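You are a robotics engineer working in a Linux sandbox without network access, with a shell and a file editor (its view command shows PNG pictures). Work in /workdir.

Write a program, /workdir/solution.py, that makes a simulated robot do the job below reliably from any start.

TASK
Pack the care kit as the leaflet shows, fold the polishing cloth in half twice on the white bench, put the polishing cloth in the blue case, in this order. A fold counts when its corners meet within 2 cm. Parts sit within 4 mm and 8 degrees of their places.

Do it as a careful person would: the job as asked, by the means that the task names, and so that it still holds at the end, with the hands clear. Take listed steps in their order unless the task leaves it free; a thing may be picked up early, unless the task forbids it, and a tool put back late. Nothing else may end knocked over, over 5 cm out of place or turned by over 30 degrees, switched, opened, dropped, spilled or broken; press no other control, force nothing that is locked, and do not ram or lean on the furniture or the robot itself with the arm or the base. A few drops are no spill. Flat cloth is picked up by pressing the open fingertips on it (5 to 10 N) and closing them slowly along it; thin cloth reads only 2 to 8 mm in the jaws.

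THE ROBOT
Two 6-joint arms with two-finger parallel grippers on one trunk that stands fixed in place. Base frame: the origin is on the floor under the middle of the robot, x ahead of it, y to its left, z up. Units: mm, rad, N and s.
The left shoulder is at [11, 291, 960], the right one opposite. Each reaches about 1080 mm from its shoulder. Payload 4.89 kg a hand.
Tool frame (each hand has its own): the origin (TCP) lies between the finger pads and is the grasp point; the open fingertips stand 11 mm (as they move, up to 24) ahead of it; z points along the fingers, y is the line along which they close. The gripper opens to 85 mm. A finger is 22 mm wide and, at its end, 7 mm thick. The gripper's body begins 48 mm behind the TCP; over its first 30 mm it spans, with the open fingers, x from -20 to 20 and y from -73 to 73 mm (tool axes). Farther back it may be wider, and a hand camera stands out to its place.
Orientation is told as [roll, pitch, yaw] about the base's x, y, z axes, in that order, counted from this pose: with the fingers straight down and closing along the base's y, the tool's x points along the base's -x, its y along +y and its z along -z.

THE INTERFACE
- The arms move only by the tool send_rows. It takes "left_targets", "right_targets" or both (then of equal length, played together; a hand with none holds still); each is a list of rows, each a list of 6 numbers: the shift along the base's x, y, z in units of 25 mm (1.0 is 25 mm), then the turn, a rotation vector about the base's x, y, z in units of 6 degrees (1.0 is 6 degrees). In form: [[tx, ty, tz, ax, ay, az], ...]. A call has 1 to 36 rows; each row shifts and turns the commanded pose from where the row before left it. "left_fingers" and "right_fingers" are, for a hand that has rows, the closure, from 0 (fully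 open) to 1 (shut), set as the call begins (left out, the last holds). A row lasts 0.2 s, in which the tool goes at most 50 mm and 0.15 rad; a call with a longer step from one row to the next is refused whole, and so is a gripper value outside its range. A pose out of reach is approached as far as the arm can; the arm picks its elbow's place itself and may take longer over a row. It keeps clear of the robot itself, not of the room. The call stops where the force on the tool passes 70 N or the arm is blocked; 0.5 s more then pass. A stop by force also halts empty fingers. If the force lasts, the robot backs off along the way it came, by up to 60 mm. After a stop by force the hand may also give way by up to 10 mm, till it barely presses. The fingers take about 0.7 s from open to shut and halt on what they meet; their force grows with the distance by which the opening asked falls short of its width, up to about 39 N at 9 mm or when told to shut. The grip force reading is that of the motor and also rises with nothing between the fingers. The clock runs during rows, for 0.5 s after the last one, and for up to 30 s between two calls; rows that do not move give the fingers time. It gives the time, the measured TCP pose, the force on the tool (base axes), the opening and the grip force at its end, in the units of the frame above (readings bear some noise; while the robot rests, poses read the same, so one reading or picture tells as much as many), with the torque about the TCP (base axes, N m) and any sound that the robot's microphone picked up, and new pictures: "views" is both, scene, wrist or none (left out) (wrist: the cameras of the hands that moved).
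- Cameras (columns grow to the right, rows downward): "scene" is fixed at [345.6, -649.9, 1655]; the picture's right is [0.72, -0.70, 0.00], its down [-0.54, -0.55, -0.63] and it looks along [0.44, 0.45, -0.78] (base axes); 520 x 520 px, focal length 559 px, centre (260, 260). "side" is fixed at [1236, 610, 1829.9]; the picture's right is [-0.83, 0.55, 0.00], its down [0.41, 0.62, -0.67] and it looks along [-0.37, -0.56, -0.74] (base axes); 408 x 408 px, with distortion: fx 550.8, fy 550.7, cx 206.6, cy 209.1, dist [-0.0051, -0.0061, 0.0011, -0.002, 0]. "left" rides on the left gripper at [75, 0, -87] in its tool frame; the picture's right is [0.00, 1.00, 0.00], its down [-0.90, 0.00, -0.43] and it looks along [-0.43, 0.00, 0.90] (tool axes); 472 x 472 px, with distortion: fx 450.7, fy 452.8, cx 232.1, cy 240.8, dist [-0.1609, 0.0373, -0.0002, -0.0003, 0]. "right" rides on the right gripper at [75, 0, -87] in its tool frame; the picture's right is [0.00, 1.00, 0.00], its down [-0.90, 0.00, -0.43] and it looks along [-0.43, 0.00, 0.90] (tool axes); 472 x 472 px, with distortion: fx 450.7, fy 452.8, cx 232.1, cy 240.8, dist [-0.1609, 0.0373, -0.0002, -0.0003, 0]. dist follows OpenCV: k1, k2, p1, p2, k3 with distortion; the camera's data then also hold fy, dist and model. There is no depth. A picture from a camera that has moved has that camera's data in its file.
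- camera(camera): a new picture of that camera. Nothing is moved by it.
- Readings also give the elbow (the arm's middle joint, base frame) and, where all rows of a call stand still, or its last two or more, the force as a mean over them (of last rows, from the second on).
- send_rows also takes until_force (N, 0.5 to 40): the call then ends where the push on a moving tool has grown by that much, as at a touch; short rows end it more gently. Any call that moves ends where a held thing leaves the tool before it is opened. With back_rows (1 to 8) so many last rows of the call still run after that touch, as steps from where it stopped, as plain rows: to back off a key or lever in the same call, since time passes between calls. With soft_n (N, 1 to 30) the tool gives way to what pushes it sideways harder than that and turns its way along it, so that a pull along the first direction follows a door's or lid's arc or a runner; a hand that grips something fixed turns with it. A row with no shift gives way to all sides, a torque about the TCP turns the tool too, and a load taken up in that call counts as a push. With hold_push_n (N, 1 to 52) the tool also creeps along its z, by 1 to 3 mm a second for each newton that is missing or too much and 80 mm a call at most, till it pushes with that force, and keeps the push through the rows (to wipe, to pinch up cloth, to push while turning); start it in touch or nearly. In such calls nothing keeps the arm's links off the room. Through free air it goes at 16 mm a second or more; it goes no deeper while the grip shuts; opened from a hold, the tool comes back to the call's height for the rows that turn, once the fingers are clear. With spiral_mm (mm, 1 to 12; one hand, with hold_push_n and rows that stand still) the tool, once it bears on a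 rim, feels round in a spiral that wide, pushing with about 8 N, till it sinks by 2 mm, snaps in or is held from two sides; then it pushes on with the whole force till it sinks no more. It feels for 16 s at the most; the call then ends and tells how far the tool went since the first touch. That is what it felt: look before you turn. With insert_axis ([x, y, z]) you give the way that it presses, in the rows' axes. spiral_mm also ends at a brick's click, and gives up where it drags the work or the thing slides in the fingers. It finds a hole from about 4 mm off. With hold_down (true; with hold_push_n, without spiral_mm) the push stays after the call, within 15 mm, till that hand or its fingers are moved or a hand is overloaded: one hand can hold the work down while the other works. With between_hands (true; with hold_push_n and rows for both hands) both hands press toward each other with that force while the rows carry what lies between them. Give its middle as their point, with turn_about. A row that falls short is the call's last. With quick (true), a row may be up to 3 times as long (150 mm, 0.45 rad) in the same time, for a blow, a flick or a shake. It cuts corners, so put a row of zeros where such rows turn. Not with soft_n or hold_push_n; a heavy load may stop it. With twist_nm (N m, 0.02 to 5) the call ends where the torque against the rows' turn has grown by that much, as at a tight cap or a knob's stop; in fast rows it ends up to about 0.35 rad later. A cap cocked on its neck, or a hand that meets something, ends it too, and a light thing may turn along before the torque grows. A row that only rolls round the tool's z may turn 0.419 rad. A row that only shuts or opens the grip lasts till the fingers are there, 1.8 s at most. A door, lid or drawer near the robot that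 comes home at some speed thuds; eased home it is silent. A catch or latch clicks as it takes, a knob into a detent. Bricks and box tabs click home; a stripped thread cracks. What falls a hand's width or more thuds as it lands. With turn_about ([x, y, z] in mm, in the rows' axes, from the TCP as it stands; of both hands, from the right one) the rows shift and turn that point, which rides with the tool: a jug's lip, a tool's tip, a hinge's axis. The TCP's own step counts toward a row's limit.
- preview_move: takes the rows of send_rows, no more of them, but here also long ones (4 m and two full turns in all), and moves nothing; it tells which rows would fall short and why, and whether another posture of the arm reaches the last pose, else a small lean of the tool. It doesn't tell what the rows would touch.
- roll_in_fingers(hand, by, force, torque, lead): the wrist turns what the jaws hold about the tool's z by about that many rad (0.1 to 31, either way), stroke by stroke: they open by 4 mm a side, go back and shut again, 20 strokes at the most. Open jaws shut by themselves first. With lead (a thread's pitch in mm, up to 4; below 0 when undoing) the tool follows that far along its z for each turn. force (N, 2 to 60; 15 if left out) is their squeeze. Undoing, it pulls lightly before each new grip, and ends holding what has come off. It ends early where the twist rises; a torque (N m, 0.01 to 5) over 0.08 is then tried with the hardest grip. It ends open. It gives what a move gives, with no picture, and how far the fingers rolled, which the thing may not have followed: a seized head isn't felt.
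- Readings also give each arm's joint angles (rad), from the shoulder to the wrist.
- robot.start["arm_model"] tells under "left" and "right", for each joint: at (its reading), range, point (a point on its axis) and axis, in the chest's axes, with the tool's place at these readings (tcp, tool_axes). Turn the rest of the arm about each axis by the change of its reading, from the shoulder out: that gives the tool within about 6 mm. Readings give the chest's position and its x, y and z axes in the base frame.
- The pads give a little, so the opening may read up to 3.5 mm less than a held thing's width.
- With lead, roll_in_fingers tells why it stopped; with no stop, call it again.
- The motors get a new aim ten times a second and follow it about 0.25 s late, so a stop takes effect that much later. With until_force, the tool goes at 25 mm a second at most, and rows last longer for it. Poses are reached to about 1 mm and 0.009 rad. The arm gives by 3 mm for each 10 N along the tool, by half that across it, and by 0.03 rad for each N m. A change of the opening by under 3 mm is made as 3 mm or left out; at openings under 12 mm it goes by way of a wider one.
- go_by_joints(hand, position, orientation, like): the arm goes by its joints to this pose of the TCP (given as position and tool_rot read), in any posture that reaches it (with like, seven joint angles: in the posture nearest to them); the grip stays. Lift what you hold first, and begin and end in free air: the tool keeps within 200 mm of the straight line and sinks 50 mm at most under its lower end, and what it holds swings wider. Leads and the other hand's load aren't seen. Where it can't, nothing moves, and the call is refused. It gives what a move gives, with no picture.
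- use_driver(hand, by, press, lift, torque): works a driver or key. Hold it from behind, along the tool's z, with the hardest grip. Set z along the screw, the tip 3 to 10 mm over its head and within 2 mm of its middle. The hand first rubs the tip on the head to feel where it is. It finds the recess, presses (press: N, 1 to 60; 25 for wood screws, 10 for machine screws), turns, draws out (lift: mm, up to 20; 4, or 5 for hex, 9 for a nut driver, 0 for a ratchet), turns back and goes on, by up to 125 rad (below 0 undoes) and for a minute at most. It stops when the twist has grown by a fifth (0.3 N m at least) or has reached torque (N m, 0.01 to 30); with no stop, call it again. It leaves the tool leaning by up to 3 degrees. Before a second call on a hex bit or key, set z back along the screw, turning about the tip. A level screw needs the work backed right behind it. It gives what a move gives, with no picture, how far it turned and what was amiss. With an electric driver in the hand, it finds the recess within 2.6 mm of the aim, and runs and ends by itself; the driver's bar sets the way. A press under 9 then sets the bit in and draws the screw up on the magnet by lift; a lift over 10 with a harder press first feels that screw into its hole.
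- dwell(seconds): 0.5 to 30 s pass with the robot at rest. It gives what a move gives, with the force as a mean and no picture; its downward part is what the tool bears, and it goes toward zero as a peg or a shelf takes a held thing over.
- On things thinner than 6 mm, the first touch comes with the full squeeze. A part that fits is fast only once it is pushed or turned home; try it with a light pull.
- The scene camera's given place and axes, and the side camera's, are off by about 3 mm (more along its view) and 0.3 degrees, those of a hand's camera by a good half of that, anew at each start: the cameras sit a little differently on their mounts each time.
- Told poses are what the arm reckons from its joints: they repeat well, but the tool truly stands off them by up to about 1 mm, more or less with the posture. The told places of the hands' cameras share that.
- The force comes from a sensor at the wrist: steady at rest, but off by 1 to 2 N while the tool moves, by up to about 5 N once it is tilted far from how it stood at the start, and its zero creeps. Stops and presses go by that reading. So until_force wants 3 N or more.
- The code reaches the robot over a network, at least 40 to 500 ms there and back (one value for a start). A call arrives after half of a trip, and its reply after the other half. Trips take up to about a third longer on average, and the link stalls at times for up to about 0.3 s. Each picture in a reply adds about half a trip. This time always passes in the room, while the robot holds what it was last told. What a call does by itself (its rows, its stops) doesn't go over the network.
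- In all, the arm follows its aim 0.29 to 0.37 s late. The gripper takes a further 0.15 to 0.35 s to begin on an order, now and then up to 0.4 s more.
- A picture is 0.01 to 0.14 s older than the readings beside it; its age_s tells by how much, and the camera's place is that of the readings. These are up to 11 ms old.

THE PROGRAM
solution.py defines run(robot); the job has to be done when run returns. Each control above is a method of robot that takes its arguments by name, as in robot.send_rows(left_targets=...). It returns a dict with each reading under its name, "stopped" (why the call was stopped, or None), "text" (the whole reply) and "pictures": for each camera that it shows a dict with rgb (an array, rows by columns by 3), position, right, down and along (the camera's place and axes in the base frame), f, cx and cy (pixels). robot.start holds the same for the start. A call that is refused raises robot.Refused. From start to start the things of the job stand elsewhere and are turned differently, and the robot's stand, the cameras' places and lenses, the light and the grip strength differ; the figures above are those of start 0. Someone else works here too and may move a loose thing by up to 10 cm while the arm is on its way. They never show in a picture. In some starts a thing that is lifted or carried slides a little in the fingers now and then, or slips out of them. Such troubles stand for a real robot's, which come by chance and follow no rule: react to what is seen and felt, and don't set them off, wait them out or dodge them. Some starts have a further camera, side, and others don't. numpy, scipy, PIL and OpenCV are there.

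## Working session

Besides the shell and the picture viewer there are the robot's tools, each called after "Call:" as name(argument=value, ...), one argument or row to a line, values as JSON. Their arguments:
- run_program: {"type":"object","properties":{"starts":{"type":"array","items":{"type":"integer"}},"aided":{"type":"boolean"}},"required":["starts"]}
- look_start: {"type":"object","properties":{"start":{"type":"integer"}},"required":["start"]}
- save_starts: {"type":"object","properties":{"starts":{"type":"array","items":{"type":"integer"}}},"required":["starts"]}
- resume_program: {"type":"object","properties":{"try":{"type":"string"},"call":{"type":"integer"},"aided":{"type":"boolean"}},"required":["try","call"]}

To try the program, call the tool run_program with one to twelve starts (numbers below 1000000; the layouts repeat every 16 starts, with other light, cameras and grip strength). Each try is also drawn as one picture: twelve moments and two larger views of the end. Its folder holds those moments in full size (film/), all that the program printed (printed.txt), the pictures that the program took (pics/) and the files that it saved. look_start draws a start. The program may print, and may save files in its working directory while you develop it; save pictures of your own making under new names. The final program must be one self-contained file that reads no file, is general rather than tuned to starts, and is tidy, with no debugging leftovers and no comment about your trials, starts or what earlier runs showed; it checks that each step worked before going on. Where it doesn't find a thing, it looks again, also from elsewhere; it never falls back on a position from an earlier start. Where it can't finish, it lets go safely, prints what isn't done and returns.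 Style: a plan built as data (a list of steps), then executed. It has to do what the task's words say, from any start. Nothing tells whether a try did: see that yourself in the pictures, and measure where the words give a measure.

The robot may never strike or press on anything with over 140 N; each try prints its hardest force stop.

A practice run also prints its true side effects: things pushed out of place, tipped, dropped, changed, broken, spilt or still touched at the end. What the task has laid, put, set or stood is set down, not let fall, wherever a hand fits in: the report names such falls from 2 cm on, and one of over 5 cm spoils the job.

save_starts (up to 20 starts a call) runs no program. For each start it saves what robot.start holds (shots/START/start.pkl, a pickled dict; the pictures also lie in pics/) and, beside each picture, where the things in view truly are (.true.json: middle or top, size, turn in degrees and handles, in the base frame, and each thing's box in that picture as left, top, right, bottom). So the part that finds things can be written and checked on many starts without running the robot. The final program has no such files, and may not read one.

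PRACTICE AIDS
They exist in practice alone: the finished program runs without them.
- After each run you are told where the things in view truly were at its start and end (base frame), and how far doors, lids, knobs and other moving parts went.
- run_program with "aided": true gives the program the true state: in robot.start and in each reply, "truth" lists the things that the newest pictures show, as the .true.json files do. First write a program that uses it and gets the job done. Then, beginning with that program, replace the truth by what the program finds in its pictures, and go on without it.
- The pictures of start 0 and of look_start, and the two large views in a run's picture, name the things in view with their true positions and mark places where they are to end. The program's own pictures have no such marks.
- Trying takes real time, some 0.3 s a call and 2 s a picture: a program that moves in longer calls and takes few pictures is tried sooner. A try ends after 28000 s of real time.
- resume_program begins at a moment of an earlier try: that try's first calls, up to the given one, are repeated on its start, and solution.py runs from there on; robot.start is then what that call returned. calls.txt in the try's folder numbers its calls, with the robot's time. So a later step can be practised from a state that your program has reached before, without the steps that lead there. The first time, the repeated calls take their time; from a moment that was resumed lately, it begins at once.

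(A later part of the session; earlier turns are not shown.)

```bash
cd /workdir && cat src/d_pack.py
```

```text
# ---------------------------------------------------------------- what the robot knows

PACKER = "right"
TRAVEL = BENCH + 135
PARKED = {"left": np.array([400.0, 450.0, 1050.0]), "right": np.array([400.0, -480.0, 1050.0])}
LOOKOUTS = [[(380, -430, 0.12), (360, -130, 0.12), (640, -110, 0.05), (660, -400, 0.0)],
            [(330, -280, -0.1), (520, -640, 0.0), (560, -260, 0.2), (480, 80, 0.05)]]


class Cell:
    """The robot and what it has seen of the bench so far."""

    def __init__(self, robot):
        self.rig = Rig(robot)
        self.white = {}
        self.mount = {hand: np.zeros(6) for hand in HANDS}
        self.case = None
        self.edge = None
        self.cloth = None
        self.parts = {}
        self.packed = []

    def look(self, hand):
        self.rig.stay([hand], views="wrist")
        picture = self.rig.reply["pictures"][hand]
        view = View(picture, self.white.setdefault(hand, bench_colour(picture)), self.mount[hand])
        view.hide_fingers(*self.rig.pose(hand), self.rig.opening(hand))
        return view

    def travel(self, hand, p, axes, opening=None):
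        """Goes to a pose over the top of everything on the bench."""
        rig = self.rig
        if rig.aim[hand][0][2] < TRAVEL - 1:
            rig.move(hand, at(rig.aim[hand][0], TRAVEL))
        arrived = rig.move(hand, at(p, max(p[2], TRAVEL)), axes, opening=opening)
        return arrived and (p[2] >= TRAVEL or rig.move(hand, p, axes))

    def park(self, hand):
        self.travel(hand, PARKED[hand], tool())

    def look_at(self, hand, target, distance, yaw=0.0, lean=0.0, opening=None):
        """A picture of a point; yaw counts from the outward direction, and the hand leans to reach."""
        reach = self.rig.reach[hand]
        for more in np.arange(0, 0.9, 0.1):
            p, axes = aimed(target, distance + 100 * more, reach.outward(target) + yaw, lean + more)
            if min(reach.slack(p, axes), reach.slack(at(p, max(p[2], TRAVEL)), axes)) > 0:
                break
            yaw *= 0.8
        self.travel(hand, p, axes, opening)
        return self.look(hand)

    def ground(self, xy):
        """The height of what lies under a place: the bench, or the case's floor or insert."""
        local = self.case.local(xy)
        if (np.abs(local) > CASE_HALF).any():
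            return BENCH
        return INSERT_TOP if local[1] > INSERT_FROM else CASE_FLOOR

    def seat(self, part):
        return Sighting(at(self.case.hole(part), CASE_FLOOR), turn(self.case.yaw * UP))

    def others(self, part):
        return [(other, self.seat(other) if other in self.packed else self.parts[other])
                for other in KIT if other is not part and (other in self.packed or other in self.parts)]

    def unpacked(self):
        return [part for part in KIT if part not in self.packed]


def hide_part(view, part, sighting):
    for z0, r0, z1, r1, _, _ in part.bands:
        view.hide(sighting.foot + np.vstack([ring(r0 + 1, z0), ring(r1 + 1, z1)]) @ sighting.axes.T, 1)


def best_sighting(cell, views, part):
    """The place of a loose part on which the pictures agree best; None if they don't show it."""
    best = Sighting(None, None, 0.42)
    for postures in (STANDING, LYING):
        for view in views:
            for found in sightings(view, part, postures, cell.ground):
                middle = found.along(part.height / 2)
                if cell.ground(middle) > BENCH and part.colours == ["black"] and found.score < 0.75:
                    continue
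                elsewhere = [fit_part(other, part, found, 8.0, 4.0).score for other in views
                             if other is not view and other.shows(middle)]
                found.score = 0.6 * found.score + 0.4 * max(0.3, *elsewhere or [0.5]) - 0.04 * (not found.upright)
                best = max(best, found, key=lambda sighting: sighting.score)
        dbg('best', part.name, len(postures), best.foot, best.score)  # dev
        if best.score > 0.8:
            break
    return best if best.foot is not None else None


def survey(cell, wanted, earlier=()):
    """Looks over the bench for the case and the loose parts, from more places if one is missing."""
    views = list(earlier)
    for lookouts in LOOKOUTS:
        for x, y, lean in lookouts:
            cell.travel(PACKER, np.array([x, y, BENCH + 360.0]), tool(0, lean), MAX_OPENING)
            views.append(cell.look(PACKER))
        case = find_case(views, cell.unpacked(), cell.case)
        if case is None:
            continue
        if cell.case is None or not case.agrees(cell.case):
            cell.case = case
        found = {part: best_sighting(cell, views, part) for part in cell.unpacked()}
        cell.parts = {part: sighting for part, sighting in found.items() if sighting}
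        if all(part in cell.parts and cell.parts[part].score > 0.55 for part in wanted):
            break
    if cell.case is None:
        raise Trouble("the blue case was not found")


def calibrate(cell):
    """Looks at the row of holes from all round, for its exact place and for the camera's mount."""
    for _ in range(3):
        middle = at(cell.case.place(0, HOLE_ROW), INSERT_TOP)
        views = [cell.look_at(PACKER, middle, distance, yaw, lean) for yaw, distance, lean in
                 ((-1.5, 300, -0.1), (-1.5, 215, 0), (0, 215, 0), (1.5, 215, 0), (1.5, 300, -0.1))]
        result = calibrate_mount(views, cell.case)
        if result:
            cell.mount[PACKER], cell.case = result
            return
        cell.case = None
        survey(cell, KIT, views)
    raise Trouble("the holes of the case were not found")


def follow_case(cell):
    """Makes sure of the case's place, and finds it anew if it has been moved."""
    holes = cell.unpacked()
    for yaw, distance in ((0.0, 480), (0.9, 520), (-0.9, 560)):
        case = find_case([cell.look_at(PACKER, at(cell.case.xy, BENCH), distance, yaw, -0.2)], holes, cell.case)
        dbg('follow', case and (case.xy - cell.case.xy, wrap(case.yaw - cell.case.yaw)))  # dev
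        if case is None:
            continue
        if case.agrees(cell.case):
            case = cell.case
        if holes:
            view = cell.look_at(PACKER, at(case.hole(holes[len(holes) // 2]), INSERT_TOP), 260, yaw, -0.2)
            case, support = fit_case(view, case, holes)
        if not holes or support > 0.5:
            cell.case = case
            return
    raise Trouble("the blue case was lost from sight")


# ---------------------------------------------------------------- planning a grasp

@dataclass
class Grip:
    """A held part's foot and axes in the tool frame."""
    foot: np.ndarray
    axes: np.ndarray

    @classmethod
    def between(cls, pose, sighting):
        return cls(pose[1].T @ (sighting.foot - pose[0]), pose[1].T @ sighting.axes)

    def part_at(self, pose):
        return Sighting(pose[0] + pose[1] @ self.foot, pose[1] @ self.axes)

    def tool_for(self, sighting):
        axes = sighting.axes @ self.axes.T
        return sighting.foot - axes @ self.foot, axes


@lru_cache
def hand_points(opening):
    """Points on the fingers, the gripper's body and its camera, in the tool frame."""
    def box(*spans):
        return np.stack(np.meshgrid(*[np.linspace(a, b, n) for a, b, n in spans]), -1).reshape(-1, 3)

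    inner, tip = opening / 2, tip_ahead(opening)
    finger = np.vstack([box((-11, 11, 5), (inner, inner + 8, 2), (tip - 36, tip, 5)),
                        box((-16, 16, 5), (inner + 3, inner + 26, 4), (-48, tip - 40, 3))])
    return np.vstack([finger, finger * [1, -1, 1], box((-36, 36, 7), (-36, 36, 7), (-110, -50, 2)),
                      box((-20, 20, 4), (-73, 73, 13), (-78, -48, 2)), box((40, 102, 6), (-26, 26, 5), (-115, -66, 3)),
                      box((-72, -40, 3), (-16, 16, 3), (-115, -70, 2))])


def clearance(cell, part, points):
    """The least gap between points and the bench, the case and the other parts."""
    local = cell.case.local(points)
    outside = (np.abs(local) - CASE_HALF).max(-1)
    z = points[:, 2]
    gaps = [z - BENCH + 4, np.maximum(np.abs(outside + 2.5) - 2.5, z - CASE_RIM + 2), np.maximum(outside, z - CASE_FLOOR + 4),
            np.maximum(np.maximum(outside, INSERT_FROM - local[:, 1]), z - INSERT_TOP + 2)]
    for other, sighting in cell.others(part):
        own = (points - sighting.foot) @ sighting.axes
        gaps.append(np.maximum(np.hypot(own[:, 0], own[:, 1]) - other.radius,
                               np.abs(own[:, 2] - other.height / 2) - other.height / 2))
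    return float(np.min(gaps))


def pose_cost(cell, part, pose, opening):
    """How awkward a pose of the packing hand is; infinite if out of reach or too close to something."""
    reach, (p, axes) = cell.rig.reach[PACKER], pose
    if min(reach.slack(p, axes), reach.slack(at(p, TRAVEL + 20), axes)) < 0:
        return math.inf
    gap = clearance(cell, part, p + hand_points(opening) @ axes.T)
    return math.inf if gap < 1.5 else 12 / gap + 0.25 * reach.joints(p, axes)[2] ** 2


def grasp_pose(part, sighting, yaw, lean):
    """The tool around a part, the lower edge of its fingertips at the part's grasp height or just off the ground."""
    axes = tool(yaw, lean)
    lowest = sighting.along(part.tips) if sighting.upright else sighting.along(0.6 * part.height) + UP * (3 - part.width / 2)
    return lowest + UP * (11 * abs(math.sin(lean)) + 8 * math.cos(lean)) - axes[:, 2] * (tip_ahead(part.width) - 8), axes


def grasp_choices(part, sighting):
    """Yaws and leans of the tool at a part, in groups from the plainest on."""
    if not sighting.upright:
        footward = bearing(-sighting.axes[:, 2])
        return [[(footward, lean), (footward + math.pi, -lean)] for lean in (0.0, 0.3, 0.66, 0.9, 0.78)]
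    yaws = np.arange(6) * math.pi / 3 + math.pi / 6 if part.hexagonal else np.arange(24) * math.pi / 12
    return [[(sighting.yaw + yaw, lean) for yaw in yaws] for lean in (0.0, 0.12, 0.24, 0.36, 0.5)]


def turned_seats(cell, part):
    """The ways in which a part may sit in its hole, each with a price for straying from the leaflet."""
    seat = cell.seat(part)
    if part.hexagonal:
        turns = [(k * math.pi / 3, 0.0) for k in range(6)]
    elif part.symmetry == 1:
        turns = [(0.0, 0.0), (math.pi, 20.0)]
    else:
        turns = [(k * math.pi / 12, 0.0) for k in range(24)]
    return [(Sighting(seat.foot, turn(angle * UP) @ seat.axes), price) for angle, price in turns]


def spare_places(cell, part, postures):
    """Where a part may wait on the case's free floor for a better grasp."""
    return [(resting(part, cell.case.place(x, FLOOR_MIDDLE + y), CASE_FLOOR, axes), math.hypot(x, y) / 50)
            for x in (-55, 0, 55) for y in (-40, 0, 40) for axes in postures]


def standing_places(cell, part):
    return spare_places(cell, part, [turn(k * math.pi / 6 * UP) for k in range(12)])


def lying_places(cell, part):
    """Those from which the part can be stood up."""
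    return [(place, price) for place, price in spare_places(cell, part, LYING)
            if any(pose_cost(cell, part, grasp_pose(part, place, *choice), part.width + 18) < 3
                   for group in grasp_choices(part, place)[2:4] for choice in group)]


def best_placing(cell, part, grip, goals):
    """The cost and the goal of the easiest way to set a held part down."""
    return min(((price + pose_cost(cell, part, grip.tool_for(goal), part.width + 8), goal) for goal, price in goals),
               key=lambda option: option[0], default=(math.inf, None))


def plan_grasp(cell, part, sighting, goals):
    """The yaw, lean and opening with which to take a part to one of the goals; None if none will do."""
    for group in grasp_choices(part, sighting):
        options = []
        for yaw, lean in group:
            pose = grasp_pose(part, sighting, yaw, lean)
            cost, opening = min((pose_cost(cell, part, pose, part.width + spare) + price, part.width + spare)
                                for spare, price in ((18, 0.0), (10, 1.0)))
            if cost < math.inf:
                options.append((cost + best_placing(cell, part, Grip.between(pose, sighting), goals)[0], yaw, lean, opening))
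        if options and min(options)[0] < math.inf:
            return min(options)[1:]
    return None


# ---------------------------------------------------------------- packing a part

def approach_part(cell, part):
    """A close look at a loose part and its neighbours; more if in doubt, and a search if it is no longer there."""
    for _ in range(5):
        if part in cell.parts:
            guess = cell.parts.pop(part)
            middle = at(guess.along(part.height / 2), BENCH + 15)
            view = cell.look_at(PACKER, middle, 240, 0.0, 0.1, MAX_OPENING)
            found = refine_part(view, part, guess, 25.0)
            dbg('close', part.name, found.foot, found.upright, found.score)  # dev
            if not (guess.upright and guess.score > 0 and found.score > 0.7):
                around = [cell.look_at(PACKER, middle, 380, yaw, 0.2) for yaw in (-0.9, 0.9)]
                found = best_sighting(cell, [view] + around, part)
                if found and dist(found.along(part.height / 2)[:2], middle[:2]) > 30:
                    cell.parts[part] = found
                    continue
                found = found and refine_part(view, part, found, 6.0)
            if found and found.score > 0.4:
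                for other in cell.unpacked():
                    near = [seen for seen in sightings(view, other, STANDING, cell.ground) if seen.score > 0.65]
                    if near:
                        cell.parts[other] = max(near, key=lambda seen: seen.score)
                cell.parts[part] = replace(found, score=0.0)
                return found
        survey(cell, [part])
    raise Trouble(f"the {part.name} was not found")


def take(cell, part, sighting, yaw, lean, opening):
    """Closes the fingers on a part. Gives the grip, or None if the part was not where it had been."""
    rig = cell.rig
    rise = UP * ((part.height - part.tips if sighting.upright else part.width) + 14)
    p, axes = grasp_pose(part, sighting, yaw, lean)
    cell.travel(PACKER, p + rise, axes, opening)
    close = refine_part(cell.look(PACKER), part, sighting, 6.0)
    dbg('pre', close.foot - sighting.foot, close.score, np.degrees(wrap(close.yaw - sighting.yaw, math.pi / 3)))  # dev
    if close.score < 0.45 or dist(close.along(part.height / 2), sighting.along(part.height / 2)) > 6:
        return None
    if part.hexagonal or not sighting.upright:
        yaw += wrap(close.yaw - sighting.yaw, math.pi / 3)
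    p, axes = grasp_pose(part, close, yaw, lean)
    rig.move(PACKER, p + rise * 0.8, axes)
    if not rig.move(PACKER, p, axes, 5.0, until_force=6.0):
        dbg('touch', rig.pose(PACKER)[0] - p, rig.reply['stopped'])  # dev
        rig.shift(PACKER, rise)
        return None
    last = fit_part(cell.look(PACKER), part, close, 5.0)
    dbg('at', last.foot - close.foot, last.score, rig.pose(PACKER)[0] - p)  # dev
    if last.score < 0.4 or dist(last.foot, close.foot) > 3:
        return None
    rig.stay([PACKER], 1, {PACKER: 0.0})
    dbg('width', rig.opening(PACKER) - part.width, rig.reply['right_gripper_force'], rig.force(PACKER))  # dev
    if not -4.5 < rig.opening(PACKER) - part.width < (1.5 if sighting.upright else 5.0):
        rig.stay([PACKER], 1, {PACKER: opening})
        return None
    grip = Grip.between(rig.pose(PACKER), Sighting((last.foot + close.foot) / 2, close.axes))
    grip.foot[1] = 0.0
    return grip


def holds(cell, part):
    return cell.rig.shut[PACKER] and cell.rig.opening(PACKER) > part.width - 8


def carry(cell, part, grip, goal, above):
    """Takes a held part, no higher than needed, to a height above a goal. Tells whether it is still held."""
    rig = cell.rig
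    start, end = rig.aim[PACKER], grip.tool_for(goal)
    outside = np.vstack([ring(part.radius + 4, z, 12) for z in (0, part.height)])
    body = np.vstack([hand_points(part.width), grip.foot + outside @ grip.axes.T])
    offset = start[0][2] - grip.part_at(start).foot[2]
    for level in np.arange(CASE_RIM + 14, BENCH + 130, 8.0):
        ends = (at(start[0], level + offset), start[1]), (at(end[0], level + offset), end[1])
        way = rig.sweep(PACKER, *ends)[0]
        if all(clearance(cell, part, p + body @ axes.T) > 11 for p, axes in map(way, np.linspace(0, 1, 40))):
            break
    for p, axes in (*ends, (end[0] + UP * above, end[1])):
        if not rig.move(PACKER, p, axes, 30.0) and holds(cell, part):
            dbg('carry', rig.reply['stopped'], rig.opening(PACKER))  # dev
            rig.move(PACKER, p, axes, 30.0)
        if not holds(cell, part):
            return False
    return True


def steer(cell, grip, foot):
    """Brings the foot of a held part to a point, trimming off what the arm falls short by."""
    rig = cell.rig
    for _ in range(2):
        error = foot - grip.part_at(rig.pose(PACKER)).foot
        if np.hypot(*error[:2]) < 0.6 and abs(error[2]) < 1.5:
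            break
        rig.shift(PACKER, error, 15.0)


def review_grip(cell, part, grip):
    """Looks at the held part, which may have slid down in the fingers. Gives the grip and the picture."""
    view = cell.look(PACKER)
    pose = cell.rig.pose(PACKER)
    held = grip.part_at(pose)
    fits = [fit_part(view, part, Sighting(held.foot - UP * drop, held.axes), 4.0, 3.0) for drop in np.arange(-4, 26)]
    seen = max(fits, key=lambda fit: fit.score - 0.1 * dist(fit.foot[:2], held.foot[:2]))
    dbg('held', seen.foot - held.foot, seen.score)  # dev
    if seen.score > 0.35 and abs(seen.foot[2] - held.foot[2]) > 1.5:
        grip = Grip.between(pose, Sighting(at(held.foot, seen.foot[2]), held.axes))
    for other, sighting in cell.others(part) + [(part, grip.part_at(pose))]:
        hide_part(view, other, sighting)
    return grip, view


def insert(cell, part, grip):
    """Takes a held part to its hole and lowers it in. Tells whether it stands on the case's floor."""
    rig = cell.rig
    depth = lambda: grip.part_at(rig.pose(PACKER)).foot[2] - CASE_FLOOR
    for attempt in range(3):
        cost, goal = best_placing(cell, part, grip, turned_seats(cell, part))
        if cost == math.inf or not carry(cell, part, grip, goal, INSERT_TOP - CASE_FLOOR + 28):
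            return False
        grip, view = review_grip(cell, part, grip)
        dev_held(cell, part, grip, view)  # dev
        case, support = fit_case(view, cell.case, cell.unpacked(), (4.0, 2.0))
        dbg('hole', case.hole(part) - cell.case.hole(part), support)  # dev
        if support > 0.3 or attempt > 0:
            steer(cell, grip, at(case.hole(part) if support > 0.3 else goal.foot, INSERT_TOP + 4))
            rig.shift(PACKER, -UP * (depth() + 2), 2.5, until_force=4.0)
            dbg('down', depth(), bool(rig.reply['stopped']), rig.force(PACKER))  # dev
            if depth() > 3 and holds(cell, part):
                grip, _ = review_grip(cell, part, grip)
            if depth() > 6 and holds(cell, part):
                rig.stay([PACKER], 4, hold_push_n=8.0, spiral_mm=4.0, insert_axis=[0, 0, -1])
                dbg('spiral', depth())  # dev
            if depth() <= 6 or not holds(cell, part):
                return True
            rig.shift(PACKER, UP * 25, 12.0)
        follow_case(cell)
    return False


def set_aside(cell, part, grip, places):
    """Sets a held part down on the case's free floor."""
    cost, goal = best_placing(cell, part, grip, places)
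    if cost == math.inf:
        raise Trouble(f"there is no place to set the {part.name} down")
    if carry(cell, part, grip, goal, 30.0):
        cell.rig.shift(PACKER, -UP * 34, 2.5, until_force=4.0)
        dbg('aside', grip.part_at(cell.rig.pose(PACKER)).foot - goal.foot, cell.rig.reply['stopped'])  # dev


def release(cell, part):
    rig = cell.rig
    rig.stay([PACKER], 1, {PACKER: part.width + 8})
    rig.shift(PACKER, UP * (part.height - part.tips + 12), 12.0)


def look_at_row(cell, part, aside=0.0):
    """A slanting picture of a part's hole from across the row."""
    hole = at(cell.case.hole(part), INSERT_TOP + 12)
    across = wrap(cell.case.yaw + math.pi / 2 - cell.rig.reach[PACKER].outward(hole), math.pi)
    return cell.look_at(PACKER, hole, 250, across + aside, 0.25, MAX_OPENING)


def sits(cell, part, view):
    """Whether a part is in its hole, by this picture or else by those from other sides."""
    seat = cell.seat(part)

    def shown(view):
        seen = refine_part(view, part.sunk, seat, 6.0)
        dbg('seated', seen.foot - seat.foot, seen.score, np.degrees(wrap(seen.yaw - seat.yaw, 2 * math.pi / max(part.symmetry, 1))))  # dev
        return seen.score > 0.4 and dist(seen.foot, seat.foot) < 3.5

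    return shown(view) or any(shown(look_at_row(cell, part, aside)) for aside in (0.3, -0.5))


def pack(cell, part):
    """Puts one part into its hole, by way of the case's floor if it lies or is hard to get at."""
    for _ in range(8):
        sighting = approach_part(cell, part)
        for places in (turned_seats, standing_places, lying_places)[not sighting.upright:]:
            plan = plan_grasp(cell, part, sighting, places(cell, part))
            if plan:
                break
        else:
            raise Trouble(f"the {part.name} is out of reach")
        dbg(part.name, sighting.foot, sighting.score, plan, places.__name__)  # dev
        grip = take(cell, part, sighting, *plan)
        if grip is None:
            continue
        inserted = places is turned_seats and insert(cell, part, grip)
        if not inserted and holds(cell, part):
            set_aside(cell, part, grip, (standing_places if sighting.upright else places)(cell, part))
        if not holds(cell, part): dbg('LOST', cell.rig.reply['stopped']); dev_truth(cell, part)  # dev
        cell.parts[part] = grip.part_at(cell.rig.pose(PACKER))
        release(cell, part)
        if inserted and sits(cell, part, cell.look(PACKER)):
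            cell.packed.append(part)
            return
    raise Trouble(f"the {part.name} is not in its hole")


def check_kit(cell):
    """Looks along the packed row, and packs again what is not in its hole."""
    for parts in (KIT[:3], KIT[3:]):
        view = look_at_row(cell, parts[1])
        for part in parts:
            if not sits(cell, part, view):
                cell.packed.remove(part)
                cell.parts[part] = cell.seat(part)
                pack(cell, part)
```

```bash
cd /workdir && cat src/e_cloth.py src/f_main.py
```

```text
# ---------------------------------------------------------------- seeing the cloth

CLOTH = 342.0
SIDE = {"left": 1, "right": -1}
CLOTH_LOOKOUTS = [[(450, 170, 0.1), (650, 170, 0.1)], [(450, 450, 0.1), (650, 430, 0.1), (520, -60, 0.1)]]


def cloth_patch(views, centre, half, step, level=BENCH + 3):
    """Points of the largest piece of cloth within a square around a place."""
    steps = np.arange(-half, half, step)
    points = grid(centre[0] + steps, centre[1] + steps, level)
    cloth = np.max([mosaic([view], "cloth", points)[0] for view in views], 0) > 0.5
    labels, count = ndimage.label(ndimage.binary_opening(cloth, iterations=2))
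    if count == 0:
        return np.zeros((0, 2))
    return points[ndimage.binary_fill_holes(labels == 1 + np.argmax(np.bincount(labels.ravel())[1:]))][:, :2]


@dataclass
class Outline:
    """The cloth from above: its points, one to the square millimetre."""
    points: np.ndarray

    @property
    def middle(self):
        return self.points.mean(0)

    def frame(self, yaw):
        """Axes along its sides, those nearest to a bearing."""
        box = cv2.boxPoints(cv2.minAreaRect(np.float32(self.points)))
        return Frame(self.middle, yaw + wrap(bearing(box[1] - box[0]) - yaw, math.pi / 2))

    def corner(self, frame, x, y):
        """The outermost place of the layers at the corner on the side that two signs give."""
        local = frame.local(self.points) * [x, y]
        near = np.linalg.norm(local - local[np.argmax(local.sum(1))], axis=1) < 20
        return frame.place(*(local[near].max(0) * [x, y]))

    def is_sheet(self, length, width):
        """Whether it is a rectangle of this size, with its layers within the allowed offset."""
        sides = np.sort(cv2.minAreaRect(np.float32(self.points))[1]) - [width, length]
        dbg('sheet', sides, len(self.points) / length / width)  # dev
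        return bool(-20 < sides.min() and sides.max() < 32 and len(self.points) > 0.88 * length * width)


def outline(views, centre, half=300.0, level=BENCH + 3):
    points = cloth_patch(views, centre, half, 1.0, level)
    return Outline(points) if len(points) > 500 else None


def look_down(cell, hand, xy, distance):
    """A picture from nearly straight above, its columns along the bench's edge."""
    return cell.look_at(hand, at(xy, BENCH), distance, cell.edge.yaw - cell.rig.reach[hand].outward(xy), -0.35, MAX_OPENING)


def edge_in(views, guess, depths, alongs):
    """The bench's near edge, searched at these depths from a guess; its x leads onto the bench."""
    step = depths[1] - depths[0]
    points = grid(depths, alongs, BENCH)
    points[..., :2] = guess.place(points[..., 0], points[..., 1])
    pale, seen = mosaic(views, "pale", points)
    bare = seen & (mosaic(views, "cloth", points)[0] < 0.3)
    rise = ndimage.gaussian_filter1d(pale, 4.0, axis=0, order=1) * 10 * ndimage.minimum_filter1d(bare, 25, axis=0)
    found = np.array([(along, depths[0] + step * summit(line[None])[1][0])
                      for along, line in zip(alongs, rise.T) if line.max() > 0.45]).reshape(-1, 2)
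    if len(found) < 8:
        return None
    misses = lambda line: line[0] + line[1] * found[:, 0] - found[:, 1]
    line = least_squares(misses, [np.median(found[:, 1]), 0.0], loss="cauchy", f_scale=step).x
    if np.median(np.abs(misses(line))) > 2 * step:
        return None
    return Frame(guess.place(line[0], 0.0), guess.yaw - math.atan(line[1]))


def find_edge(cell):
    """Finds the bench's near edge from afar, then from close by."""
    for y in (-50.0, -250.0, 100.0):
        cell.edge = Frame(np.array([500.0, 0.0]), 0.0)
        wide = look_down(cell, PACKER, np.array([500.0, y]), 480)
        rough = edge_in([wide], cell.edge, np.arange(-260, 260, 2.0), y + np.arange(-240, 240, 6.0))
        if rough:
            cell.edge = rough
            views = [look_down(cell, PACKER, rough.place(25, along), 280) for along in (-40, 170)]
            cell.edge = edge_in(views, rough, np.arange(-25, 25, 0.6), np.arange(-180, 320, 4.0))
            dbg('edge', rough.xy, rough.yaw, cell.edge and (cell.edge.xy, cell.edge.yaw * 1000))  # dev
            if cell.edge:
                return
    cell.edge = None
    raise Trouble("the edge of the white bench was not found")


def search_cloth(cell):
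    """The cloth's rough outline, from wherever it takes."""
    cell.park("right")
    views = []
    for lookouts in CLOTH_LOOKOUTS:
        for x, y, lean in lookouts:
            cell.travel("left", np.array([x, y, BENCH + 420.0]), tool(0, lean - 0.3), MAX_OPENING)
            views.append(cell.look("left"))
        points = cloth_patch(views, cell.edge.place(250, 150), 600, 3.0)
        found = outline(views, points.mean(0)) if len(points) else None
        if found and len(found.points) > 0.9 * CLOTH ** 2:
            break
    if not found:
        raise Trouble("the polishing cloth was not found")
    return found


def still_there(views, shape):
    """Whether the pictures show the cloth where an outline has it."""
    steps = np.arange(-300, 300, 4.0)
    points = grid(shape.middle[0] + steps, shape.middle[1] + steps, BENCH + 3)
    cloth, seen = mosaic(views, "cloth", points)
    expected = np.zeros(seen.shape, bool)
    expected[tuple(np.clip((shape.points - shape.middle + 302) // 4, 0, len(steps) - 1).astype(int).T)] = True
    return not ndimage.binary_erosion(seen & (expected != (cloth > 0.5)), iterations=2).sum() > 12


# ---------------------------------------------------------------- handling the cloth

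OVERHANG_GAP = 4.0
SPLAY = 0.12


def fingertips(xy, height, axes, opening=0.0):
    """The pose that puts the middle between the fingertips at a height over the bench."""
    return at(xy, BENCH + height) - tip_ahead(opening) * axes[:, 2], axes


def beak(yaw, lean, side, splay=0.0):
    """Tool axes that lean towards a bearing with one finger over the other, the camera on the given side."""
    return tool(yaw - side * math.pi / 2, lean, yaw) @ turn([0, -splay, 0])


def pinched(cell, hands):
    return all(cell.rig.opening(hand) > 0.9 for hand in hands)


def carry_cloth(cell, poses, keys, step=15.0):
    arrived = cell.rig.trace(poses, keys, step)
    if not arrived: dbg('SHORT', cell.rig.reply['stopped'], keys[-1], *[(h, cell.rig.pose(h)[0], p[0]) for h, p in poses(*keys[-1]).items()])  # dev
    if not pinched(cell, poses(*keys[-1])):
        raise Trouble("the cloth slipped out of the fingers")
    if not arrived:
        raise Trouble("the cloth could not be carried along its way")


def rise(cell, hands):
    """Takes hands up from the cloth, slowly at first."""
    rig = cell.rig
    rig.glide({h: (rig.aim[h][0] + 35 * UP, None) for h in hands}, 8.0)
    rig.glide({h: (at(rig.aim[h][0], TRAVEL + 25), None) for h in hands})


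def gather(cell, hands):
    """Presses the open fingertips on flat cloth and closes them slowly along it. Tells whether all hold some."""
    rig = cell.rig
    rig.stay(hands, 4, hold_push_n=7.0)
    for opening, rows in ((24, 2), (14, 2), (0, 6)):
        rig.stay(hands, rows, {h: opening for h in hands}, hold_push_n=7.0)
    dbg('gather', *[rig.opening(h) for h in hands])  # dev
    return pinched(cell, hands)


def pinch_overhang(cell, spots, splay):
    """Takes cloth by its faces where it hangs over the edge, at these places along it. Gives the fingers' lean."""
    rig, edge = cell.rig, cell.edge

    def poses(out, height, opening, lean):
        """Out and height are those of the lower fingertip."""
        found = {}
        for hand, along in spots.items():
            p, axes = fingertips(edge.place(-out, along), height, beak(edge.yaw, lean, SIDE[hand], splay), opening)
            found[hand] = p + axes[:, 1] * np.sign(axes[2, 1]) * opening / 2, axes
        return found

    for lean in (0.8, 0.72, 0.64, 0.56):
        wide = min(50 / math.sin(lean), MAX_OPENING)
        stages = [poses(0, 150, wide, 0.2), poses(40, 50, wide, lean), poses(38, -32, wide, lean),
                  poses(OVERHANG_GAP, -32, wide, lean), poses(OVERHANG_GAP, 7, wide, lean)]
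        if rig.reaches(stages):
            break
    dbg('lean', lean)  # dev
    for _ in range(3):
        for stage, step in zip(stages, (45, 45, 25, 10, 8)):
            if not rig.glide(stage, step, {h: wide for h in spots}):
                dbg('hem', rig.reply['stopped'], [(rig.pose(h)[0], stage[h][0]) for h in spots])  # dev
                raise Trouble("the cloth at the edge of the bench is out of reach")
        for opening in (56, 40, 24, 10):
            rig.glide(poses(OVERHANG_GAP - 1, 7, opening, lean), openings={h: opening for h in spots})
        rig.stay(spots, 1, {h: 0 for h in spots})
        dbg('faces', *[rig.opening(h) for h in spots])  # dev
        if pinched(cell, spots):
            return lean
        slip_out(cell, spots, edge.yaw)
    raise Trouble("the end of the cloth could not be pinched")


def slip_out(cell, hands, yaw):
    """Raises the upper of two leaning fingers and draws both back, so that the end that they held lies down."""
    rig = cell.rig
    upward = {h: rig.aim[h][1][:, 1] * np.sign(rig.aim[h][1][2, 1]) for h in hands}
    rig.glide({h: (rig.aim[h][0] + 11 * upward[h], None) for h in hands}, 4.0, {h: 26 for h in hands})
    rig.glide({h: (rig.aim[h][0] + at(-32 * heading(yaw), 4), None) for h in hands}, 6.0)
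    rise(cell, hands)


def fold_once(cell):
    """Lifts the cloth by its middle line, so that it hangs in half, and lays it with one end over the edge."""
    rig, edge = cell.rig, cell.edge
    half = CLOTH / 2 - 14

    def bar(x, y, yaw, half, height, lean=0.0):
        """The left hand is the one that ends up far out, and may lean to get there."""
        return {h: fingertips(edge.place(x, y) + SIDE[h] * half * heading(edge.yaw + yaw), height,
                              tool(edge.yaw + yaw, lean * (h == "left"))) for h in HANDS}

    def laying(skew, lean, y):
        """The hem touches down first, clear of the edge; the fold follows it down in an arc."""
        return [(half - 6 + skew * share, y + back, 0.04, half - 2, height, lean) for share, back, height in
                ((1, 215, 184), (1, 205, 166), (1, 155, 136), (1, 80, 70), (0.8, 20, 25), (0.5, 5, 8), (0, 0, 6))]

    def slack(keys):
        return min(rig.reach[h].slack(*pose) for key in keys for h, pose in bar(*key).items())

    shape = search_cloth(cell)
    for _ in range(5):
        frame = shape.frame(edge.yaw)
        views = [look_down(cell, h, frame.place(0, SIDE[h] * CLOTH / 2), 440) for h in HANDS]
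        shape = outline(views, shape.middle)
        if not (shape and shape.is_sheet(CLOTH, CLOTH)):
            shape = search_cloth(cell)
            continue
        frame = shape.frame(edge.yaw)
        left, right = (edge.local(np.mean([(outline([view], shape.middle) or shape).corner(frame, x, y) for x in (1, -1)], 0))
                       for view, y in zip(views, (1, -1)))
        dev_mid(cell, left, right)  # dev
        start = (*(left + right) / 2, bearing(left - right), half)
        dbg('start', start, slack([(*start, 2), (*start, 184)]))  # dev
        rig.glide(bar(*start, 130), openings={h: 38 for h in HANDS})
        if not still_there([cell.look(h) for h in HANDS], shape):
            dbg('moved?')  # dev
            continue
        rig.glide(bar(*start, 30))
        rig.glide(bar(*start, 2), 10.0)
        if gather(cell, HANDS):
            break
        rig.stay(HANDS, 5, {h: 38 for h in HANDS})
        rise(cell, HANDS)
    else:
        raise Trouble("the polishing cloth could not be picked up by its middle")
    keys = max((laying(skew, lean, y) for skew in (60, 40, 20, 0) for lean in (0.0, 0.1, 0.2, 0.3) for y in (10, 35, 60, 85)),
               key=lambda keys: min(slack(keys), 10))
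    dbg('lay', keys[0], slack(keys))  # dev
    carry_cloth(cell, bar, [(*start, 2, 0), (*start, 20, 0), (*start[:3], half - 2, 184, 0)] + keys)
    rig.stay(HANDS, 4, {h: 22 for h in HANDS})
    rise(cell, HANDS)
    cell.park("left")
    middle = keys[-1][1] + CLOTH / 4
    views = [look_down(cell, "right", edge.place(depth, middle), distance) for depth, distance in ((200, 360), (10, 280))]
    C3(rig, 'fold1', False); keep(rig.reply['pictures']['right']['rgb'][::-1, ::-1], 'fold1')  # dev
    strip = outline(views, edge.place(140, middle))
    cell.cloth = outline(views[1:], edge.place(0, middle), 130, BENCH - 2)
    if not (strip and cell.cloth and strip.is_sheet(CLOTH, CLOTH / 2)):
        raise Trouble("the first fold is not even")


def fold_again(cell):
    """Lifts the strip by its overhanging end, lays the other end at the edge and brings the held end onto it."""
    rig, edge = cell.rig, cell.edge
    ends = {h: edge.local(cell.cloth.corner(edge, -1, SIDE[h])) for h in HANDS}
    dbg('ends', ends)  # dev
    spots = {h: ends[h][1] - SIDE[h] * 22 for h in HANDS}
    half, y = (spots["left"] - spots["right"]) / 2, (spots["left"] + spots["right"]) / 2

    def bar(x, height, lean=0.0, along=y, yaw=0.0):
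        return {h: fingertips(edge.place(x, along) + SIDE[h] * half * heading(edge.yaw + yaw + math.pi / 2), height,
                              beak(edge.yaw + yaw, lean, SIDE[h], SPLAY)) for h in HANDS}

    def free_corner(hand):
        seen = outline([cell.look(hand)], edge.place(-40, y + SIDE[hand] * (half + 10)), 80)
        if seen is None:
            raise Trouble("the free end of the cloth is not where it was laid")
        return edge.local(seen.corner(edge, -1, SIDE[hand]))

    rig.glide({h: (p + [0, SIDE[h] * 60, 0], axes) for h, (p, axes) in bar(0, 220, 0.1).items()})
    lean = pinch_overhang(cell, spots, SPLAY)
    carry_cloth(cell, bar, [(1 - OVERHANG_GAP, 7, lean), (0, 40, 0.6), (60, 200, 0.2)])
    for pull in (279, 269, 259):
        outward = next((tilt for tilt in (0.0, 0.1, 0.2, 0.3)
                        if all(rig.reach[h].slack(*pose) > 4 for h, pose in bar(pull, 90, tilt).items())), 0.4)
        dbg('outward', outward)  # dev
        carry_cloth(cell, bar, [(60, 200, 0.2), (70, 300, 0), (50, 335, 0), (25, 346, 0), (-28, 346, 0)])
        rig.robot.dwell(seconds=1.5)
        carry_cloth(cell, bar, [(-28, 346, 0), (-28, 308, 0), (40, 300, 0), (160, 205, 0), (pull - 40, 90, outward)])
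        carry_cloth(cell, bar, [(pull - 40, 90, outward), (pull, 90, outward)], 4.0)
        carry_cloth(cell, bar, [(pull, 90, outward), (140, 125, 0), (75, 90, 0), (40, 75, 0)])
        free = {h: free_corner(h) for h in HANDS}
        dbg('free', pull, free); C3(rig, 'laid', False)  # dev
        if free["left"][0] + free["right"][0] < -26 or pull < 260:
            break
        carry_cloth(cell, bar, [(40, 75, 0), (60, 200, 0.2)])
    yaw = np.clip(bearing(free["left"] - free["right"]) - bearing(ends["left"] - ends["right"]), -0.14, 0.14)
    goal = Frame(free["left"], yaw).place(*([-OVERHANG_GAP, y - 2] - ends["left"]))
    dbg('goal', goal, yaw)  # dev
    carry_cloth(cell, bar, [(40, 75, 0, y, 0), (goal[0] + 18, 40, lean, goal[1], yaw), (goal[0], 14, lean, goal[1], yaw)], 8.0)
    slip_out(cell, HANDS, edge.yaw + yaw)
    cell.park("left")
    follow_case(cell)
    middle = edge.place(goal[0] + 65, goal[1])
    cell.cloth = outline([look_down(cell, "right", middle, 320)], middle, 200)
    keep(rig.reply['pictures']['right']['rgb'][::-1, ::-1], 'fold2'); C3(rig, 'FOLD2', False)  # dev
    if not (cell.cloth and cell.cloth.is_sheet(CLOTH / 2, CLOTH / 2)):
        raise Trouble("the second fold is not even")


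def case_in_place(cell, view):
    """Whether a picture shows the case's free floor where it is taken to be, as far as the cloth lets it."""
    points = grid(np.arange(-120, 121, 6.0), np.arange(-130, 70, 6.0), CASE_FLOOR)
    points[..., :2] = cell.case.place(points[..., 0], points[..., 1])
    pale, seen = mosaic([view], "pale", points)
    dbg('floor', seen.sum(), (seen & (pale > 0.5)).sum())  # dev
    return (seen & (pale > 0.5)).sum() <= 0.12 * seen.sum()


def stow_cloth(cell):
    """Takes the folded cloth by the middle of its open end and lays it on the free floor of the case."""
    rig, edge = cell.rig, cell.edge

    def held(x, y, height, yaw, lean):
        return {PACKER: fingertips((x, y), height, beak(yaw, lean, SIDE[PACKER]))}

    def laying(yaw):
        """The cloth comes to lie from the fingers towards this bearing."""
        floor = Frame(cell.case.floor(), yaw)
        return [(*floor.place(x, 0), height, yaw, lean) for x, height, lean in
                ((96, 255, 0.15), (96, 168, 0.15), (88, 150, 0.15), (60, 134, 0), (1, 86, 0), (-34, 52, 0.3),
                 (-62, 28, 0.7), (-70, 18, 0.8))]

    def ease(keys):
        return min(20, *(rig.reach[PACKER].slack(*held(*key)[PACKER]) for key in keys)) - abs(keys[0][3])

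    middle = edge.local(cell.cloth.middle)[1]
    lean = pinch_overhang(cell, {PACKER: middle}, 0.0)
    carry_cloth(cell, held, [(*edge.place(x, middle), height, edge.yaw, tilt) for x, height, tilt in
                             ((1 - OVERHANG_GAP, 7, lean), (0, 40, 0.6), (50, 120, 0.3), (90, 170, 0.2), (100, 255, 0.15))])
    for _ in range(3):
        keys = max((laying(wrap(cell.case.yaw + k * math.pi)) for k in (0, 1)), key=ease)
        dbg('keys', keys[0], ease(keys))  # dev
        rig.glide(held(*keys[0]), 20.0)
        there = case_in_place(cell, cell.look(PACKER))
        keep(rig.reply['pictures']['right']['rgb'][::-1, ::-1], 'over')  # dev
        if there:
            break
        follow_case(cell)
    carry_cloth(cell, held, keys, 9.0)
    slip_out(cell, [PACKER], keys[0][3])
    cell.cloth = outline([look_down(cell, PACKER, cell.case.floor(), 400)], cell.case.floor(), 135, CASE_FLOOR + 8)
    keep(rig.reply['pictures']['right']['rgb'][::-1, ::-1], 'case'); C3(rig, 'CASE', False)  # dev
    if not (cell.cloth and cell.cloth.is_sheet(CLOTH / 2, CLOTH / 2)):
        raise Trouble("the cloth does not lie folded in the case")
    dbg('in case', cell.case.local(cell.cloth.points).min(0), cell.case.local(cell.cloth.points).max(0))  # dev
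    if (np.abs(cell.case.local(cell.cloth.points)) < CASE_HALF).all(1).mean() < 0.97:
        raise Trouble("the cloth hangs out of the case")


# ---------------------------------------------------------------- the job

def clear_view(cell):
    cell.rig.glide({hand: (PARKED[hand], tool()) for hand in HANDS})


def let_go(cell):
    """Sets down whatever the hands still hold, and takes them clear."""
    rig = cell.rig
    hands = [hand for hand in HANDS if rig.shut[hand]]
    if hands:
        short = max(40 - cell.edge.local(rig.aim[hand][0])[0] for hand in hands) if cell.edge else 0
        if short > 0:
            rig.glide({hand: (rig.aim[hand][0] + at(short * heading(cell.edge.yaw), 30), None) for hand in hands}, 15.0)
        rig.glide({hand: (at(rig.aim[hand][0], BENCH + 35), None) for hand in hands}, 5.0, until_force=5.0)
        rig.stay(hands, 5, {hand: min(rig.opening(hand) + 20, MAX_OPENING) for hand in hands})
        rise(cell, hands)
    for hand in HANDS:
        cell.park(hand)


PLAN = [
    ("clear the view of the bench", clear_view),
    ("find the case and the parts", survey, KIT),
    ("measure the holes of the case", calibrate),
    *[(f"pack the {part.name}", pack, part) for part in KIT],
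    ("check the packed kit", check_kit),
    ("find the edge of the bench", find_edge),
    ("fold the cloth in half", fold_once),
    ("fold the cloth in half again", fold_again),
    ("put the cloth in the case", stow_cloth),
]


def run(robot):
    cell = Cell(robot)
    for done, (name, step, *arguments) in enumerate(PLAN):
        try:
            step(cell, *arguments)
        except (Trouble, robot.Refused) as trouble:
            dbg('TROUBLE', name, str(trouble))  # dev
            print(f"Could not {name}: {trouble}.")
            print("Not done:", "; ".join(left[0] for left in PLAN[done:]))
            break
    else:
        print("The kit is packed, and the folded cloth is in the case.")
    let_go(cell)
```

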